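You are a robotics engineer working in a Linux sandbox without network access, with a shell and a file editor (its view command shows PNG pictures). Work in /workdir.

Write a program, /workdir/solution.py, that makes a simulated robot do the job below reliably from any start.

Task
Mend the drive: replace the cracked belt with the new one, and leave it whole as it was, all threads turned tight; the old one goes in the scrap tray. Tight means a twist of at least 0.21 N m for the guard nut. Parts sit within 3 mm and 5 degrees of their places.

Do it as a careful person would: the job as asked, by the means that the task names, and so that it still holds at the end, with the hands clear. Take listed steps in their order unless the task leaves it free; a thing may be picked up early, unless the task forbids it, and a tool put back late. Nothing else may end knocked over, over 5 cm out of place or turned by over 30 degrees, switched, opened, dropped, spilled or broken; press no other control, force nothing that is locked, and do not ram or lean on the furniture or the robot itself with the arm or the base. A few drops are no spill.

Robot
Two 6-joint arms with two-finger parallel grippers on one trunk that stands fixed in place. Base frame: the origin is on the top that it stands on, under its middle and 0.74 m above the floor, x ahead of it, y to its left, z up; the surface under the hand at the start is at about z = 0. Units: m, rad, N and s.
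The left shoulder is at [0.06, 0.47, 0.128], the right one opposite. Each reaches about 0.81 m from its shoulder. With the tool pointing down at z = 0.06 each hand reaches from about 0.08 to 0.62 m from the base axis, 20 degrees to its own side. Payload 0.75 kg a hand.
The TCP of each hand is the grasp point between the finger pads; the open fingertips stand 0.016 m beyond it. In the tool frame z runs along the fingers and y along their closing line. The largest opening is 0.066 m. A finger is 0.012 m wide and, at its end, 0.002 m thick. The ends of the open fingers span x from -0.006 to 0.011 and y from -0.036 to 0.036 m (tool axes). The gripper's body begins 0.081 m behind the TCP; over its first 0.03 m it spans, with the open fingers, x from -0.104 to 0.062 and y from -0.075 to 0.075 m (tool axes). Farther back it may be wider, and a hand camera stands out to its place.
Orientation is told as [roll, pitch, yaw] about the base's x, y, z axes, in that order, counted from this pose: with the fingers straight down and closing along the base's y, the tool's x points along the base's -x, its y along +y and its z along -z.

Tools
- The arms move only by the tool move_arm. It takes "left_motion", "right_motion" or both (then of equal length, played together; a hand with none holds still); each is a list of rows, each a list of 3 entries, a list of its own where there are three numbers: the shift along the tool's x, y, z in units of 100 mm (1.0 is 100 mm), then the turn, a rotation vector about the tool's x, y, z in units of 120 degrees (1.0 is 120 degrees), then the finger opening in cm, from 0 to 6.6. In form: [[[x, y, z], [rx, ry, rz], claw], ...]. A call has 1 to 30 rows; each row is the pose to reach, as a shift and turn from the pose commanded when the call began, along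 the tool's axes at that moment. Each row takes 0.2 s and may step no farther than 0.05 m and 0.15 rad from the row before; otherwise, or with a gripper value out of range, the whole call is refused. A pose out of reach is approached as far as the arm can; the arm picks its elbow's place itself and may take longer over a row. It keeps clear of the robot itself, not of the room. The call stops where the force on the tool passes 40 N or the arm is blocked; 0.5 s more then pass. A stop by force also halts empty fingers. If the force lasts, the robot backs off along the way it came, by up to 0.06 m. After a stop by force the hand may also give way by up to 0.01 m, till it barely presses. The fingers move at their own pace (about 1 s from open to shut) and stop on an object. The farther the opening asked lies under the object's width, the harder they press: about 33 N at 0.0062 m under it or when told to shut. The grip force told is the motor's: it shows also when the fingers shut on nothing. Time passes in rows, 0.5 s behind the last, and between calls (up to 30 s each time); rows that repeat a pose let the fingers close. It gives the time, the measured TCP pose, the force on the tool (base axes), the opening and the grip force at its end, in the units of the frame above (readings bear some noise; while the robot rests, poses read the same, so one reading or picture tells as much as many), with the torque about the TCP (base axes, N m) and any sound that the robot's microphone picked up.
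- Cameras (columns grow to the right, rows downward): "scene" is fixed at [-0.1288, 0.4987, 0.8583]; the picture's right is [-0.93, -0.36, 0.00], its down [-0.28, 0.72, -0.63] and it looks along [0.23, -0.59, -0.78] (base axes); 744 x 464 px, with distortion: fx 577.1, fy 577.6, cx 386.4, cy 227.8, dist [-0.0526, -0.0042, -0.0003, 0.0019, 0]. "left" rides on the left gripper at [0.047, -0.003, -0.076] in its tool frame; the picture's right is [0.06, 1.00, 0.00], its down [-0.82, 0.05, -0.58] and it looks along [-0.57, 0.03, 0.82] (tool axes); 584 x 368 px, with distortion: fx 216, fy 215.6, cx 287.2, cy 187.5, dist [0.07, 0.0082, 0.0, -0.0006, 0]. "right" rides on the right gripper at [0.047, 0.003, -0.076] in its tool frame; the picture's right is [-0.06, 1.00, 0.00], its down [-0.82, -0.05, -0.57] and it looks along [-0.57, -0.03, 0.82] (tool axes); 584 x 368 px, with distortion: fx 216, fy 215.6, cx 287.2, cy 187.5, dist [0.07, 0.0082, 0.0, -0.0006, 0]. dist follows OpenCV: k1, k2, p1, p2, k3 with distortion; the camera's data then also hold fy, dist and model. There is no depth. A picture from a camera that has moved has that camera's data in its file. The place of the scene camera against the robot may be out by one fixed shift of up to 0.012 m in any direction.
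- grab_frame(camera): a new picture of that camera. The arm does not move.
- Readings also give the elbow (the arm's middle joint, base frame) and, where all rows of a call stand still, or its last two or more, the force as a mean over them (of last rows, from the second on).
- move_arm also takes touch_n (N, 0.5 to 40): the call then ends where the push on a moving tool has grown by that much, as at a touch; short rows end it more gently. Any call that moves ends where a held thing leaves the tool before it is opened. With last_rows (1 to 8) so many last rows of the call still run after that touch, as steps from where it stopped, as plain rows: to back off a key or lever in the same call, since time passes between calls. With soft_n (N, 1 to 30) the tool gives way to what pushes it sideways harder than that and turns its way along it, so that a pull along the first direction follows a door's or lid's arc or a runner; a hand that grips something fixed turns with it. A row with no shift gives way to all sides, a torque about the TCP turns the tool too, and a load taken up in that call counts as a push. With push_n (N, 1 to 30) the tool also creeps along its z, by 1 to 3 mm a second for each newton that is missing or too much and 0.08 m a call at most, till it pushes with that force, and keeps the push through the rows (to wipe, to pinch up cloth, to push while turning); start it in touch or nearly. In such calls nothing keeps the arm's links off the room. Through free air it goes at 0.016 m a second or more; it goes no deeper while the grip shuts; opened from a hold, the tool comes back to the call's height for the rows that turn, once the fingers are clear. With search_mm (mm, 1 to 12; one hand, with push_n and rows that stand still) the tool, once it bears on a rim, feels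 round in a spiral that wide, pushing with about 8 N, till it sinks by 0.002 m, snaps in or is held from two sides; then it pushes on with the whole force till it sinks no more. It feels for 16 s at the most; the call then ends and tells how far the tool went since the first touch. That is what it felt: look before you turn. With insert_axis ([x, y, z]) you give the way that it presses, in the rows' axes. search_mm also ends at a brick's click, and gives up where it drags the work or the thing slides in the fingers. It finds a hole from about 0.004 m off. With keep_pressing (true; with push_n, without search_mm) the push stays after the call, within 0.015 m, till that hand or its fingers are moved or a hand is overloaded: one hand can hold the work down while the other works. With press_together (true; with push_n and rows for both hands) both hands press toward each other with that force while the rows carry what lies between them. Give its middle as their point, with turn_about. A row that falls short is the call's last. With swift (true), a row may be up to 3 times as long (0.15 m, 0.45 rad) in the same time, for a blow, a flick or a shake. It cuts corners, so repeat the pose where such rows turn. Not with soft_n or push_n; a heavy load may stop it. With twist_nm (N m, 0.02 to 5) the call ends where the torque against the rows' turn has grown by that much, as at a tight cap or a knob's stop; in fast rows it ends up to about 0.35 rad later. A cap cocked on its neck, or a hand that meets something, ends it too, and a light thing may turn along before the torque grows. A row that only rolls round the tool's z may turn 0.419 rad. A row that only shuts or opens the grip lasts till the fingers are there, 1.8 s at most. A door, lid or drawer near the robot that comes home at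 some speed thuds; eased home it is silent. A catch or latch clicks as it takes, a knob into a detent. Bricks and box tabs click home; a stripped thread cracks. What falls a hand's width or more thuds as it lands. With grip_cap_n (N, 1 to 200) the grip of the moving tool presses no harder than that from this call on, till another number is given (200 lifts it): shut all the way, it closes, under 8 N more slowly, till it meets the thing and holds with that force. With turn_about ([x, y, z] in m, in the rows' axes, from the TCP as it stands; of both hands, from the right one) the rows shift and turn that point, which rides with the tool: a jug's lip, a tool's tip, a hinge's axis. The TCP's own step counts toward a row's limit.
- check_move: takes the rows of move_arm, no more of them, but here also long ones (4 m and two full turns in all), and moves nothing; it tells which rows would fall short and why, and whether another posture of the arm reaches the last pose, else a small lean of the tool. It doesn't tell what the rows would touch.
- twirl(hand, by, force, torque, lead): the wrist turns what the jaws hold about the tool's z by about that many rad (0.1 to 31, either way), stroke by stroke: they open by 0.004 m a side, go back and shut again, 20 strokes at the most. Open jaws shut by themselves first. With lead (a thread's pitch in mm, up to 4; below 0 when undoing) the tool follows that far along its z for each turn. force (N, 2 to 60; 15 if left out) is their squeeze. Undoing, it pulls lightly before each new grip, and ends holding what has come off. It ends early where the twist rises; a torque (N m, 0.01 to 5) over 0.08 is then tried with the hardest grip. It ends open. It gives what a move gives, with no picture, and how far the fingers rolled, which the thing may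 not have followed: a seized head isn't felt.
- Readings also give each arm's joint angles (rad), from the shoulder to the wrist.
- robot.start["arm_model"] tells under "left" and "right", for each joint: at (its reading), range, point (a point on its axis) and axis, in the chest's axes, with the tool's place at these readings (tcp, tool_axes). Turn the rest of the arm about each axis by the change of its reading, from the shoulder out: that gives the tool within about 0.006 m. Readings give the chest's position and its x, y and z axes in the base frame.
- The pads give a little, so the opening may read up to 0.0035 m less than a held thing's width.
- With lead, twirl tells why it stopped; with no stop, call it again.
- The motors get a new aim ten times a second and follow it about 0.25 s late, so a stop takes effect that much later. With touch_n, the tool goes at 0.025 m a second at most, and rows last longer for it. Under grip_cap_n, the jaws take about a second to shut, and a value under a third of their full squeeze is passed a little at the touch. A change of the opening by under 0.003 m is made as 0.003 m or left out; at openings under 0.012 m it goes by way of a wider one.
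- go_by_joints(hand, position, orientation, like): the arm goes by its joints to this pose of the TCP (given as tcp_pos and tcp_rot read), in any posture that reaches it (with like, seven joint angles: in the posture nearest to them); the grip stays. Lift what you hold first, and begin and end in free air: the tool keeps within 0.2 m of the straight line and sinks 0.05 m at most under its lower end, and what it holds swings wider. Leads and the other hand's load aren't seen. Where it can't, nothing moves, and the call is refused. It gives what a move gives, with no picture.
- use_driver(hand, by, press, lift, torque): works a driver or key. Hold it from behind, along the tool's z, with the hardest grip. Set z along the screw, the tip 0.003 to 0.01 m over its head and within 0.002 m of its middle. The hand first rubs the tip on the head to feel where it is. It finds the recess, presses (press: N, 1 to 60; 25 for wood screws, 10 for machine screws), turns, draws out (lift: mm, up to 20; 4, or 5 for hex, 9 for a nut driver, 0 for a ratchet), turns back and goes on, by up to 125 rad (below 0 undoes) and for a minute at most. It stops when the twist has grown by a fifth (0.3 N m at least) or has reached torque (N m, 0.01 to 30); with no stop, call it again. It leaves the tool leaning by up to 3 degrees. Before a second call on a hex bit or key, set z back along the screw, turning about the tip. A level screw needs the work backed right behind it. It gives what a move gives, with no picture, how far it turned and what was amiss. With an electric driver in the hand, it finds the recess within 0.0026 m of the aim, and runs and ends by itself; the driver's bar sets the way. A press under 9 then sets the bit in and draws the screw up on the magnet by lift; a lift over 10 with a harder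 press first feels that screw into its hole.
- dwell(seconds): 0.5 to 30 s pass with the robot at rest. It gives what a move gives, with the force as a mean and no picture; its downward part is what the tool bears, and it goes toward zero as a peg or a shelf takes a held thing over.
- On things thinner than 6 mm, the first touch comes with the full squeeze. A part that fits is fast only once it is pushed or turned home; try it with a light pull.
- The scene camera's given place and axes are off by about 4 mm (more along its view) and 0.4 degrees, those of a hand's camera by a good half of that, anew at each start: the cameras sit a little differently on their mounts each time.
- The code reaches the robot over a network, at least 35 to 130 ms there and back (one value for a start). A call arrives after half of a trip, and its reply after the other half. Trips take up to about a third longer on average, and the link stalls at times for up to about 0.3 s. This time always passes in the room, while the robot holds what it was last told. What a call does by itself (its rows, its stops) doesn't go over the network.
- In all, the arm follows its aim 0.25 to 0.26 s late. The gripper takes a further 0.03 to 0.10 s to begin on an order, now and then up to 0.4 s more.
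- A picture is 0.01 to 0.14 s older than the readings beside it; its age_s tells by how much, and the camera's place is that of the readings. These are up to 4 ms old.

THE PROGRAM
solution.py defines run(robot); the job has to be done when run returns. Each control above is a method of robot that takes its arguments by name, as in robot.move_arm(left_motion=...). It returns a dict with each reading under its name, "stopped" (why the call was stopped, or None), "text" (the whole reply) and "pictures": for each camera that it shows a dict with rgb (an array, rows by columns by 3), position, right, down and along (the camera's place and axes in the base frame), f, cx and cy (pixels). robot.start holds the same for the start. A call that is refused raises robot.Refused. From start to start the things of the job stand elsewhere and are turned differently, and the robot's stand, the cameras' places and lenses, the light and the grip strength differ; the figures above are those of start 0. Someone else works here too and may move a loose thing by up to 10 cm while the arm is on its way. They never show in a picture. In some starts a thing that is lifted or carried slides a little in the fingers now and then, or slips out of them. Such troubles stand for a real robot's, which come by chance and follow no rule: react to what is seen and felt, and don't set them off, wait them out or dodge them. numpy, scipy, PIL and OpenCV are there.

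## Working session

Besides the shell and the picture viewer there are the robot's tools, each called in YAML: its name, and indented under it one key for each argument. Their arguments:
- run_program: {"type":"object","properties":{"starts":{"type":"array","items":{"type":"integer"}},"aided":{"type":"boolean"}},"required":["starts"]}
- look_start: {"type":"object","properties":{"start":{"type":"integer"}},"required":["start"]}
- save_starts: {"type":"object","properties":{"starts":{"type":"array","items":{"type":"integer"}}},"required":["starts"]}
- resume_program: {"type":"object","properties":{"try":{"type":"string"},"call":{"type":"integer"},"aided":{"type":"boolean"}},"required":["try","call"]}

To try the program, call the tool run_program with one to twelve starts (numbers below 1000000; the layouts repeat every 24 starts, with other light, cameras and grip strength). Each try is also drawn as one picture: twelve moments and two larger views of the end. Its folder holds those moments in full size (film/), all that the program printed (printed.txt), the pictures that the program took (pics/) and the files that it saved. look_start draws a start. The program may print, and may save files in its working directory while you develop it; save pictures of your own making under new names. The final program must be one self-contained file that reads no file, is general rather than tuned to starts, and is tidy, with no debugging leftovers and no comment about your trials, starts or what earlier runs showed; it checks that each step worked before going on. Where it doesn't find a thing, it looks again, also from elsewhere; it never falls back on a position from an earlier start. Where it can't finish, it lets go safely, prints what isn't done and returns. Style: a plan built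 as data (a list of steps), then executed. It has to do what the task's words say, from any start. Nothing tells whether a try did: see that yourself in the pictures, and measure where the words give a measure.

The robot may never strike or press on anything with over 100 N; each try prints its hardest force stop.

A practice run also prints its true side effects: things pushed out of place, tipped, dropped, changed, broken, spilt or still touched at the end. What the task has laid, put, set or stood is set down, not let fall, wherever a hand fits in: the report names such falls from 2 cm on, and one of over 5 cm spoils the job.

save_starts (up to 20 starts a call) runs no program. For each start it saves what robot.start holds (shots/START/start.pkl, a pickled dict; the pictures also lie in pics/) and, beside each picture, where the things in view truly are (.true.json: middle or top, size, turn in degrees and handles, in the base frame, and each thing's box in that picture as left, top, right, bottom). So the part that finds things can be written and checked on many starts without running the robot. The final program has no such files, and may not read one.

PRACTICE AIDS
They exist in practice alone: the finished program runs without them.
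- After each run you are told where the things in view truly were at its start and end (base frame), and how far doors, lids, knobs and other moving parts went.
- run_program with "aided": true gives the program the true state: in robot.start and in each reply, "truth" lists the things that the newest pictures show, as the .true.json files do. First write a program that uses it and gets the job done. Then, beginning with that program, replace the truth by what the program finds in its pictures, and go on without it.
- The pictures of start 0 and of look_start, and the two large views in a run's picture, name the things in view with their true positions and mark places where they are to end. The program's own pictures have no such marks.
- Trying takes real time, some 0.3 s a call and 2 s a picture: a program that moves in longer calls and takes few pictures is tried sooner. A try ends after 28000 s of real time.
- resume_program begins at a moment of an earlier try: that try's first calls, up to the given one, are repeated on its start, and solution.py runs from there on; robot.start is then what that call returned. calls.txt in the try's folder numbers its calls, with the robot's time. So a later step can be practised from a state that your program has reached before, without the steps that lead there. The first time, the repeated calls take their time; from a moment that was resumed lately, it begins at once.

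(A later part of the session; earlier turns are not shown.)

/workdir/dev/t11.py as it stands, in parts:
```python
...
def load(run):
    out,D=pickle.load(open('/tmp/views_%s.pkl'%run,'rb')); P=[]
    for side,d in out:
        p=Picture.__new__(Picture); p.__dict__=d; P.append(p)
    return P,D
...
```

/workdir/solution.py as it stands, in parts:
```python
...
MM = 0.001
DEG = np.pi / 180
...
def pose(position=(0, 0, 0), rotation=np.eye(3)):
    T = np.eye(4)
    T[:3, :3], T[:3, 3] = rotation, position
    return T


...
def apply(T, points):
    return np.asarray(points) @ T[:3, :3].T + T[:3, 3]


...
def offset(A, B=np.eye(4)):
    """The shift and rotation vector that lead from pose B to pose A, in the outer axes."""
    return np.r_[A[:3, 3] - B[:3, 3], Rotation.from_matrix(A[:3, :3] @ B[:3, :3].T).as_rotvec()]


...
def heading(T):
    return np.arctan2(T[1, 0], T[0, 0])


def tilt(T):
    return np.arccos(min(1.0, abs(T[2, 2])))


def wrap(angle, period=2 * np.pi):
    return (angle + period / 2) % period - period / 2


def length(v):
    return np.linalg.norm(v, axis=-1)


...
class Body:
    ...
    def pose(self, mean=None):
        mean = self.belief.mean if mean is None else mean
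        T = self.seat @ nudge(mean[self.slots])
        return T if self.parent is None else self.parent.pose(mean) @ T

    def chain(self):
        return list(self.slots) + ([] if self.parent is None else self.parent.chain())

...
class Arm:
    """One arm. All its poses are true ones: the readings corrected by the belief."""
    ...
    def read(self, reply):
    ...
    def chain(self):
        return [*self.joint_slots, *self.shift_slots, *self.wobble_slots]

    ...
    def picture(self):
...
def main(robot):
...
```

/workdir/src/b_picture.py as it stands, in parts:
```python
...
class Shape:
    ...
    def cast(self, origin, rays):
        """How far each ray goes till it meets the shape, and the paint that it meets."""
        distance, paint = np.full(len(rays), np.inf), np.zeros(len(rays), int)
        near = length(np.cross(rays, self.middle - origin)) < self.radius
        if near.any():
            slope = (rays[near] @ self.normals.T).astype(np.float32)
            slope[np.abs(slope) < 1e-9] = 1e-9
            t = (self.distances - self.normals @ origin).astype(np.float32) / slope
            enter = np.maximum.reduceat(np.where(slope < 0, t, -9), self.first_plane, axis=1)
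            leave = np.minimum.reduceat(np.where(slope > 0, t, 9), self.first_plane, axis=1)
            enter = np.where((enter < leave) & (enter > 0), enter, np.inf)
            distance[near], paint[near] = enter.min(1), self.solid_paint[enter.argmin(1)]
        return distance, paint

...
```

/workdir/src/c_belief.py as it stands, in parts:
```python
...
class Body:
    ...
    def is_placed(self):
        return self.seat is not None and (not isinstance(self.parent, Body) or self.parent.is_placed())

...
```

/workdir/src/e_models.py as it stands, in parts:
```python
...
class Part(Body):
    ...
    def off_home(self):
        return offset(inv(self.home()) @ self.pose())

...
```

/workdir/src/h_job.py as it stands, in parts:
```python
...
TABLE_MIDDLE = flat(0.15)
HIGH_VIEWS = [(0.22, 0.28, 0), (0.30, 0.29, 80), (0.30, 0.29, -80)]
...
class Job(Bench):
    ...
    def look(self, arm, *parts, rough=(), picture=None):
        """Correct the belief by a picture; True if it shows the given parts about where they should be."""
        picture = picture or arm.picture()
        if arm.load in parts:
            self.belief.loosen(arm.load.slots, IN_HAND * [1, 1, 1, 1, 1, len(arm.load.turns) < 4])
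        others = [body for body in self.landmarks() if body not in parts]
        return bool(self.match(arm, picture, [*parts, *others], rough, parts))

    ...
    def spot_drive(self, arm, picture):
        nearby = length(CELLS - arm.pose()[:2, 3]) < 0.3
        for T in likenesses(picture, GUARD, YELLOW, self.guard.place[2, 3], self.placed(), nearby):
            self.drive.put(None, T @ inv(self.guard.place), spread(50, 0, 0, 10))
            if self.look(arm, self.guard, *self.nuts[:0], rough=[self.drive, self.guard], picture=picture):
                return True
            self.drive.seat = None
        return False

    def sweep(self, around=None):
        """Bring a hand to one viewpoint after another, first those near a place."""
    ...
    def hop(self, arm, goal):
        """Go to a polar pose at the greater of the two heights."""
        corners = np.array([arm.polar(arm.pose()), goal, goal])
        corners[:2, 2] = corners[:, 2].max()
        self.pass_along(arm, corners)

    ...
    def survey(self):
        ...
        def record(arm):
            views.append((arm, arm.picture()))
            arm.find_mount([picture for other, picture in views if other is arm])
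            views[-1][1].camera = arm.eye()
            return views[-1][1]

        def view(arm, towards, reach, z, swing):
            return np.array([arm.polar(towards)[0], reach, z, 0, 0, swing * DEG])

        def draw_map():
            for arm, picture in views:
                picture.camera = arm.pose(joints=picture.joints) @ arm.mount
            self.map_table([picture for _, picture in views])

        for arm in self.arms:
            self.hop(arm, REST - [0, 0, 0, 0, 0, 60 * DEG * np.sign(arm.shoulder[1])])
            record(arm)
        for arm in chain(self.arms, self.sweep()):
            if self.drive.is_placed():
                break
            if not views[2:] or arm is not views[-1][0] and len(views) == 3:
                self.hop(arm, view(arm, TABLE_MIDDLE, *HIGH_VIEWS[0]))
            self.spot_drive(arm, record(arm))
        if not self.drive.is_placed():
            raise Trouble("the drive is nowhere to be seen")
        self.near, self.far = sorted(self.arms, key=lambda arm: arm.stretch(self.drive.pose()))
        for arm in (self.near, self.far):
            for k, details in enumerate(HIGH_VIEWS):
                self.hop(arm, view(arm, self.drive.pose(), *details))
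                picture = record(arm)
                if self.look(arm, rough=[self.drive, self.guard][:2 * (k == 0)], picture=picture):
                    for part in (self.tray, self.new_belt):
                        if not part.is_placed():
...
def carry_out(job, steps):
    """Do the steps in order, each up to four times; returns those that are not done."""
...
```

```bash
cd /workdir && ls runs/017_start1/pics | tr '\n' ' ' | cut -c1-600; cat > dev/hooks.py <<'E'


# ================================================================ development only
import pickle, time, os, sys, traceback
np.set_printoptions(suppress=True, linewidth=200)
DEV = {'out': None, 'log': None, 'job': None, 'overlay': 'bad'}
def say(*a): print(*a, file=DEV['out'] or sys.stdout, flush=True)
def mmdeg(d): return np.r_[d[:3] / MM, d[3:] / DEG].round(1)
def pack(r):
    r = dict(r)
    if r.get('pictures'):
        r['pictures'] = {k: dict(p, rgb=cv2.imencode('.png', np.asarray(p['rgb']), [cv2.IMWRITE_PNG_COMPRESSION, 1])[1]) for k, p in r['pictures'].items()}
    return r
def unpack(r):
    r = dict(r)
    if r.get('pictures'):
        r['pictures'] = {k: dict(p, rgb=cv2.imdecode(p['rgb'], 1)) for k, p in r['pictures'].items()}
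    return r
class Log:
    def __init__(s, robot, n=0, keep=True):
        s.r = robot; s.start = robot.start; s.Refused = robot.Refused; s.n = n; s.truth = robot.start.get('truth') or []
        s.clock = robot.start['clock']; s.file = open('log.pkl', 'wb') if keep else None
        s.write(('start', n, robot.start))
    def write(s, e):
        if s.file: pickle.dump((e[0], e[1], pack(e[2])), s.file); s.file.flush()
    def __getattr__(s, n):
        if n.startswith('__') or n == 'r': raise AttributeError(n)
        f = getattr(s.r, n)
        def g(**kw):
            r = f(**kw); s.n += 1; s.write((n, kw, r)); s.clock = r.get('clock', s.clock)
            if r.get('truth'): s.truth = r['truth']
            if n != 'grab_frame':
                side = 'left' if 'left_motion' in kw or kw.get('hand') == 'left' else 'right'
                extra = [l for l in r['text'].split('\n') if l and not l.startswith(('left_', 'right_', 'clock', 'chest', 'left j', 'right j', 'stops so far'))]
                who = [f.name for f in traceback.extract_stack() if f.name not in ('g', 'send', 'follow', 'move', 'glide', 'go', 'wrapped', 'pass_along')][-2:]
                say('  .%d %.0fs %s %s rows %d' % (s.n, s.clock, '>'.join(who), side[0], len(kw.get(side + '_motion', []))), (np.array(r[side + '_tcp_pos']) * 1000).round(1), 'F', r[side + '_wrist_force'], 'Tz', r[side + '_torque'][2],
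                    'gap %.1f' % (r[side + '_finger_gap'] * 1000), ('!! ' + ' | '.join(extra)) if extra else '')
            return r
        return g
def overlay(p, z=2):
    im = cv2.resize(p.rgb, None, fx=z, fy=z, interpolation=cv2.INTER_CUBIC)
    if hasattr(p, 'fitted'):
        e, s, ok = p.fitted
        for k, u in enumerate(e.pixels):
            col = (0, 0, 255) if ok[k] < .3 else (0, 255, 255) if abs(s[k]) < 1.5 else (255, 0, 255)
            cv2.circle(im, tuple((((u + .5) * z - .5) * 16).round().astype(int)), 12, col, -1, cv2.LINE_AA, 4)
    return im
def _kind(name):
    for k in ('guard nut', 'belt guard', 'flange', 'new belt', 'cracked belt', 'scrap tray'):
        if k.split()[-1] == name.split()[-1] and (k.split()[-1] != 'belt' or k == name): return k
def truth_miss(body):
    k = _kind(body.name)
    if not k or not body.is_placed(): return ''
    T = body.pose(); c = apply(T, body.shape.middle)
    ts = [t for t in DEV['log'].truth if k in t['name'] and 'centre' in t]
    if not ts: return ''
    t = min(ts, key=lambda t: length(np.array(t['centre']) - c))
    return ' err%s %.1f tilt %s/%.1f' % (((c - t['centre']) * 1000).round(1), wrap(heading(T) / DEG - t['yaw'], 180) if len(getattr(body, 'turns', [0])) < 4 else 0, t['tilt'], tilt(T) / DEG)
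_fit = fit
def fit(belief, camera, picture, bodies, wanted, rough=()):
    r = _fit(belief, camera, picture, bodies, wanted, rough)
    picture.count = getattr(picture, 'count', 0) + 1
    bad = any(size > 15 and share < GOOD_SHARE for size, share in r[2].values())
    say('    fit %d.%d %s%s' % (DEV['log'].n, picture.count, camera.side[0], ' rough' if rough else ''), ', '.join('%s %d/%.2f' % (b.name, *v) for b, v in r[2].items()), 'BAD' if bad else '')
    if DEV['overlay'] == 'all' or bad and DEV['overlay'] == 'bad': cv2.imwrite('fit%04d_%d.jpg' % (DEV['log'].n, picture.count), overlay(picture)[..., ::-1])
    return r
_look = Job.look
def _looked(self, arm, *parts, **kw):
    before = arm.pose(); r = _look(self, arm, *parts, **kw)
    say('    look', r, 'arm', mmdeg(offset(arm.pose(), before)), '|'.join(p.name + truth_miss(p) + (' off%s' % mmdeg(p.off_home()) if getattr(p, 'owner', None) and p.is_placed() and p.owner.is_placed() and length(p.off_home()[:2]) < .03 else '') for p in parts))
    return r
Job.look = _looked
_trim = Arm.trim
def _trimmed(self, goal, *a, **kw):
    e = mmdeg(offset(self.pose(), goal)); r = _trim(self, goal, *a, **kw)
    say('    trim', r, e, '->', mmdeg(offset(self.pose(), goal))); return r
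Arm.trim = _trimmed
class _P(pickle.Pickler):
    def persistent_id(s, o):
        if isinstance(o, Log): return 'ROBOT'
        if isinstance(o, (type, Shape)):
            for k, v in globals().items():
                if v is o and (isinstance(o, Shape) or getattr(o, '__module__', '') == __name__): return k
            for k, v in FLANGES.items():
                if v is o: return 'FLANGES ' + k
class _U(pickle.Unpickler):
    def persistent_load(s, k): return s.robot if k == 'ROBOT' else FLANGES[k[8:]] if k.startswith('FLANGES ') else globals()[k]
def dump_state(o, path):
    with open(path, 'wb') as f: _P(f, 2).dump(o)
def load_state(path, robot=None):
    u = _U(open(path, 'rb')); u.robot = robot; return u.load()
def _step(k, title, action):
    def wrapped(job, *a):
        log = DEV['log']; t0 = time.process_time()
        say('== %d %s (call %d, %.0f s)' % (k, title, log.n, log.clock))
        if log.file and not os.path.exists('state%02d.pkl' % k): dump_state((log.n, job), 'state%02d.pkl' % k)
        try: action(job, *a)
        except Trouble as e:
            say('!! TROUBLE', title, e); raise
        say('   cpu %.1f' % (time.process_time() - t0))
    return wrapped
PLAN = [(s[0], _step(k, s[0], s[1]), *s[2:]) for k, s in enumerate(PLAN)]
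_run = run
def run(robot, keep=True):
    if keep: DEV['out'] = open('dev.txt', 'w')
    DEV['log'] = log = Log(robot, keep=keep)
    try:
        if RESUME:
            log.n, job = load_state('/workdir/runs/%s/state%02d.pkl' % RESUME, log)
        else:
            job = Job(log)
        DEV['job'] = job
        if 'main' in globals(): return main(job)
        undone = carry_out(job, PLAN[RESUME[1] if RESUME else 0:STOP])
        if undone: print('Not done:', undone[0][0])
    except Exception:
        say(traceback.format_exc()); print(traceback.format_exc()[-700:])
    finally:
        say('== end (call %d, %.0f s)' % (log.n, log.clock))
E
cat > dev/b.sh <<'E'
#!/bin/bash
# usage: b.sh [RUN STEP [STOP [extra.py]]]  -> solution.py with development hooks;  b.sh final -> plain
cd /workdir
if [ "$1" = final ]; then cat src/[a-z]_*.py > solution.py; else
{ cat src/[a-z]_*.py dev/hooks.py
if [ -n "$1" ] && [ "$1" != - ]; then echo "RESUME = ('$1', $2)"; grep "^== $2 " runs/$1/dev.txt | head -1 >&2; else echo "RESUME = None"; fi
echo "STOP = ${3:-None}"; [ -n "$4" ] && cat $4; } > solution.py; fi
python3 -m py_compile solution.py
E
chmod +x dev/b.sh
cat > dev/again.py <<'E'
"""Replay a run's log through the present sources: again.py RUN [STEP [STOP]]"""
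import sys, glob, pickle, os
src = ''.join(open(f).read() for f in sorted(glob.glob('/workdir/src/[a-z]_*.py'))) + open('/workdir/dev/hooks.py').read()
exec(compile(src, 'src', 'exec'))
def entries(run):
    f = open('/workdir/runs/%s/log.pkl' % run, 'rb'); out = []
    while True:
        try: out.append(pickle.load(f))
        except EOFError: return out
class Diverged(Exception): pass
class Fake:
    class Refused(Exception): pass
    def __init__(s, run, call=None):
        s.log = entries(run); s.first = s.log[0][1]; s.k = 0 if call is None else call - s.first; s.start = unpack(s.log[s.k][2])
    def next(s, n):
        s.k += 1
        if s.k >= len(s.log) or s.log[s.k][0] != n: raise Diverged('%s at %d' % (n, s.k + s.first))
        return unpack(s.log[s.k][2])
    def move_arm(s, **kw): return s.next('move_arm')
    def grab_frame(s, **kw): return s.next('grab_frame')
    def dwell(s, **kw): return s.next('dwell')
def state(run, step):
    n, job = load_state('/workdir/runs/%s/state%02d.pkl' % (run, step), None)
    log = DEV['log'] = Log(Fake(run, n), n, keep=False)
    for a in job.arms: a.robot = log
    return job
if __name__ == '__main__':
    os.makedirs('/tmp/again', exist_ok=True); os.chdir('/tmp/again')
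    for f in glob.glob('*.jpg'): os.remove(f)
    DEV['overlay'] = 'all'
    step = int(sys.argv[2]) if len(sys.argv) > 2 else 0
    job = state(sys.argv[1], step)
    try: carry_out(job, PLAN[step:int(sys.argv[3]) if len(sys.argv) > 3 else step + 1])
    except Diverged as e: print('diverged', e)
E
python3 - <<'E'
import re
p='/workdir/src/h_job.py'; s=open(p).read()
s=s.replace("self.look(arm, self.guard, *self.nuts[:0], rough=","self.look(arm, self.guard, rough=")
old=s[s.index("        for arm in chain(self.arms, self.sweep()):"):s.index("        if not self.drive.is_placed():\n            raise")]
new='''        for arm in self.arms:
            if not self.drive.is_placed():
                self.hop(arm, view(arm, TABLE_MIDDLE, *HIGH_VIEWS[0]))
                self.spot_drive(arm, record(arm))
        if not self.drive.is_placed():
            any(self.spot_drive(arm, record(arm)) for arm in self.sweep())
'''
s=s.replace(arm_old:=old,new)
open(arm_path:=p,'w').write(s)
E
dev/b.sh - 0 && wc solution.py
```

```text
000_left.json 000_left.png 000_right.json 000_right.png 000_scene.json 000_scene.png 004_scene.json 004_scene.png 006_right.json 006_right.png 009_right.json 009_right.png 011_right.json 011_right.png 014_right.json 014_right.png 016_right.json 016_right.png 019_right.json 019_right.png 023_right.json 023_right.png 025_right.json 025_right.png 029_right.json 029_right.png 032_left.json 032_left.png 034_left.json 034_left.png 037_left.json 037_left.png 039_left.json 039_left.png 041_left.json 041_left.png 044_left.json 044_left.png 048_left.json 048_left.png 052_left.json 052_left.png 056_left.
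 1631  9736 79769 solution.py
```

run_program:
  starts: [0,2]
  aided: true

```text
start 0: the program ran to its end; ended at 974 s after 296 calls; force stops 0; side effects: none; picture: runs/018_start0/film.png
truly, at the start (base frame, m): new belt middle [0.023, -0.132, 0.008], turned 31.0 degrees; belt guard middle [0.12, 0.1, 0.11], turned -90.0 degrees; guard nut middle [0.12, 0.212, 0.117], turned -90.0 degrees; guard nut middle [0.12, -0.012, 0.117], turned -90.0 degrees; scrap tray top [0.195, -0.22, 0.008], turned 90.0 degrees; leaflet middle [0.397, 0.025, 0.133], turned -89.0 degrees; scrap tray middle [0.195, -0.22, 0.023], turned -90.0 degrees
truly, at the end (base frame, m): new belt middle [0.023, -0.132, 0.008], turned 31.0 degrees; belt guard middle [0.12, 0.1, 0.11], turned -90.0 degrees; guard nut middle [0.12, 0.212, 0.117], turned -90.0 degrees; guard nut middle [0.12, -0.012, 0.117], turned -90.0 degrees; scrap tray top [0.195, -0.22, 0.008], turned 90.0 degrees; roll of belting middle [0.62, -0.48, 0.02], turned 90.0 degrees; scrap tray middle [0.195, -0.22, 0.023], turned -90.0 degrees
solution.py:816: RuntimeWarning: invalid value encountered in divide
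  on, off = [band / band.sum() for band in (turned < 3 * MM, (turned > 11 * MM) & (turned < 26 * MM))]
look over the table: the drive is nowhere to be seen
look over the table: the drive is nowhere to be seen
look over the table: the drive is nowhere to be seen
look over the table: the drive is nowhere to be seen
Not done: look over the table

start 2: the program ran to its end; ended at 1002 s after 296 calls; force stops 0; side effects: none; picture: runs/018_start2/film.png
truly, at the start (base frame, m): large toothed pulley middle [0.18, -0.152, 0.063], turned 90.0 degrees; small toothed pulley middle [0.18, -0.04, 0.063], turned 90.0 degrees; new belt middle [0.273, 0.191, 0.008], turned 85.0 degrees; belt guard middle [0.18, -0.1, 0.11], turned 90.0 degrees; large pulley flange middle [0.18, -0.152, 0.082], turned 90.0 degrees; guard nut middle [0.18, -0.212, 0.117], turned 90.0 degrees; guard nut middle [0.18, 0.012, 0.117], turned 90.0 degrees; cracked belt middle [0.18, -0.101, 0.064], turned 90.0 degrees; scrap tray top [0.105, 0.22, 0.008], turned -90.0 degrees; scrap tray middle [0.105, 0.22, 0.023], turned 90.0 degrees
truly, at the end (base frame, m): small toothed pulley middle [0.18, -0.04, 0.063], turned 90.0 degrees; new belt middle [0.273, 0.191, 0.008], turned 85.0 degrees; belt guard middle [0.18, -0.1, 0.11], turned 90.0 degrees; guard nut middle [0.18, 0.012, 0.117], turned 90.0 degrees; cracked belt middle [0.18, -0.101, 0.064], turned 90.0 degrees; scrap tray top [0.105, 0.22, 0.008], turned -90.0 degrees; scrap tray middle [0.105, 0.22, 0.023], turned 90.0 degrees
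solution.py:816: RuntimeWarning: invalid value encountered in divide
  on, off = [band / band.sum() for band in (turned < 3 * MM, (turned > 11 * MM) & (turned < 26 * MM))]
look over the table: the drive is nowhere to be seen
look over the table: the drive is nowhere to be seen
look over the table: the drive is nowhere to be seen
look over the table: the drive is nowhere to be seen
Not done: look over the table
```

```bash
cd /workdir && sed -i 's/np.where(slope < 0, t, -9)/np.where(slope < 0, t, -np.inf)/; s/np.where(slope > 0, t, 9)/np.where(slope > 0, t, np.inf)/' src/b_picture.py && python3 dev/again.py 018_start0 0 2>&1 | head -40
```

```text
== 0 look over the table (call 0, 0 s)
  .1 5s survey>hop l rows 21 [311.9 471.4 305.9] F [4.0, 0.0, 2.4] Tz 0.01 gap 65.9 
  .3 10s survey>hop r rows 23 [ 309.7 -472.6  305.9] F [4.1, 0.9, 3.5] Tz -0.02 gap 65.9 
  .5 14s survey>hop l rows 13 [ 99.9 253.5 277.1] F [1.4, -4.4, 3.0] Tz -0.01 gap 65.9 
    fit 6.1 l rough guard 483/0.99, drive 119/0.99, first nut 62/1.00, second nut 86/1.00 
    look True arm [-0.1  2.3  1.5  0.7  0.   0.2] guard err[-7.  -0.2 -0. ] -1.6 tilt 0/0.0 off[-0. -0. -0.  0.  0.  0.]
  .7 19s survey>hop l rows 2 [ 99.7 254.  276.6] F [1.4, -2.8, 2.1] Tz -0.02 gap 65.9 
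Traceback (most recent call last):
  File "/workdir/dev/again.py", line 33, in <module>
    try: carry_out(job, PLAN[step:int(sys.argv[3]) if len(sys.argv) > 3 else step + 1])
         ~~~~~~~~~^^^^^^^^^^^^^^^^^^^^^^^^^^^^^^^^^^^^^^^^^^^^^^^^^^^^^^^^^^^^^^^^^^^^^
  File "src", line 1496, in carry_out
  File "src", line 1607, in wrapped
  File "src", line 1282, in survey
  File "src", line 1254, in record
  File "src", line 661, in picture
KeyError: 'left'
```

```bash
cd /workdir && dev/b.sh - 0
```

```text
(no output)
```

run_program:
  starts: [0,2]
  aided: true

```text
start 0: the program ran to its end; ended at 557 s after 255 calls; force stops 0; side effects: none; picture: runs/019_start0/film.png
truly, at the start (base frame, m): new belt middle [0.023, -0.132, 0.008], turned 31.0 degrees; belt guard middle [0.12, 0.1, 0.11], turned -90.0 degrees; guard nut middle [0.12, 0.212, 0.117], turned -90.0 degrees; guard nut middle [0.12, -0.012, 0.117], turned -90.0 degrees; scrap tray top [0.195, -0.22, 0.008], turned 90.0 degrees; leaflet middle [0.397, 0.025, 0.133], turned -89.0 degrees; scrap tray middle [0.195, -0.22, 0.023], turned -90.0 degrees
truly, at the end (base frame, m): large toothed pulley middle [0.12, 0.152, 0.063], turned -90.0 degrees; small toothed pulley middle [0.12, 0.04, 0.063], turned -91.0 degrees; new belt middle [0.004, -0.192, 0.008], turned 32.0 degrees; belt guard middle [0.314, 0.341, 0.02], turned -15.0 degrees; guard nut middle [-0.03, 0.184, 0.009], turned 8.0 degrees; small pulley flange middle [0.397, 0.418, 0.009], turned -7.0 degrees; guard nut middle [-0.017, 0.242, 0.009], turned 35.0 degrees; cracked belt middle [0.196, -0.219, 0.016], turned -90.0 degrees; scrap tray top [0.195, -0.219, 0.008], turned 90.0 degrees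; scrap tray middle [0.195, -0.219, 0.023], turned -90.0 degrees; leaflet middle [0.397, 0.025, 0.133], turned -89.0 degrees
fit the new belt: the new belt is not where it was
fit the new belt: the new belt is not where it was
fit the new belt: the new belt is not where it was
fit the new belt: the new belt is not where it was
Not done: fit the new belt

start 2: the program ran to its end; ended at 548 s after 265 calls; force stops 0; side effects: none; picture: runs/019_start2/film.png
truly, at the start (base frame, m): large toothed pulley middle [0.18, -0.152, 0.063], turned 90.0 degrees; small toothed pulley middle [0.18, -0.04, 0.063], turned 90.0 degrees; new belt middle [0.273, 0.191, 0.008], turned 85.0 degrees; belt guard middle [0.18, -0.1, 0.11], turned 90.0 degrees; large pulley flange middle [0.18, -0.152, 0.082], turned 90.0 degrees; guard nut middle [0.18, -0.212, 0.117], turned 90.0 degrees; guard nut middle [0.18, 0.012, 0.117], turned 90.0 degrees; cracked belt middle [0.18, -0.101, 0.064], turned 90.0 degrees; scrap tray top [0.105, 0.22, 0.008], turned -90.0 degrees; scrap tray middle [0.105, 0.22, 0.023], turned 90.0 degrees
truly, at the end (base frame, m): large toothed pulley middle [0.18, -0.152, 0.063], turned 90.0 degrees; small toothed pulley middle [0.18, -0.04, 0.063], turned 90.0 degrees; new belt middle [0.273, 0.191, 0.008], turned 85.0 degrees; belt guard middle [0.311, -0.125, 0.02], turned 90.0 degrees; large pulley flange middle [0.061, -0.266, 0.009], turned 106.0 degrees; guard nut middle [0.277, -0.323, 0.009], turned -177.0 degrees; small pulley flange middle [0.288, -0.401, 0.009], turned 17.0 degrees; guard nut middle [0.038, -0.184, 0.009], turned -100.0 degrees; cracked belt middle [0.102, 0.219, 0.016], turned 90.0 degrees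; scrap tray top [0.103, 0.218, 0.008], turned -90.0 degrees; scrap tray middle [0.103, 0.218, 0.023], turned 90.0 degrees
put the cracked belt in the scrap tray: the cracked belt is not where it was
put the cracked belt in the scrap tray: the cracked belt is not where it was
fit the new belt: the new belt is not where it was
fit the new belt: the new belt is not where it was
fit the new belt: the new belt is not where it was
fit the new belt: the new belt is not where it was
Not done: fit the new belt
```

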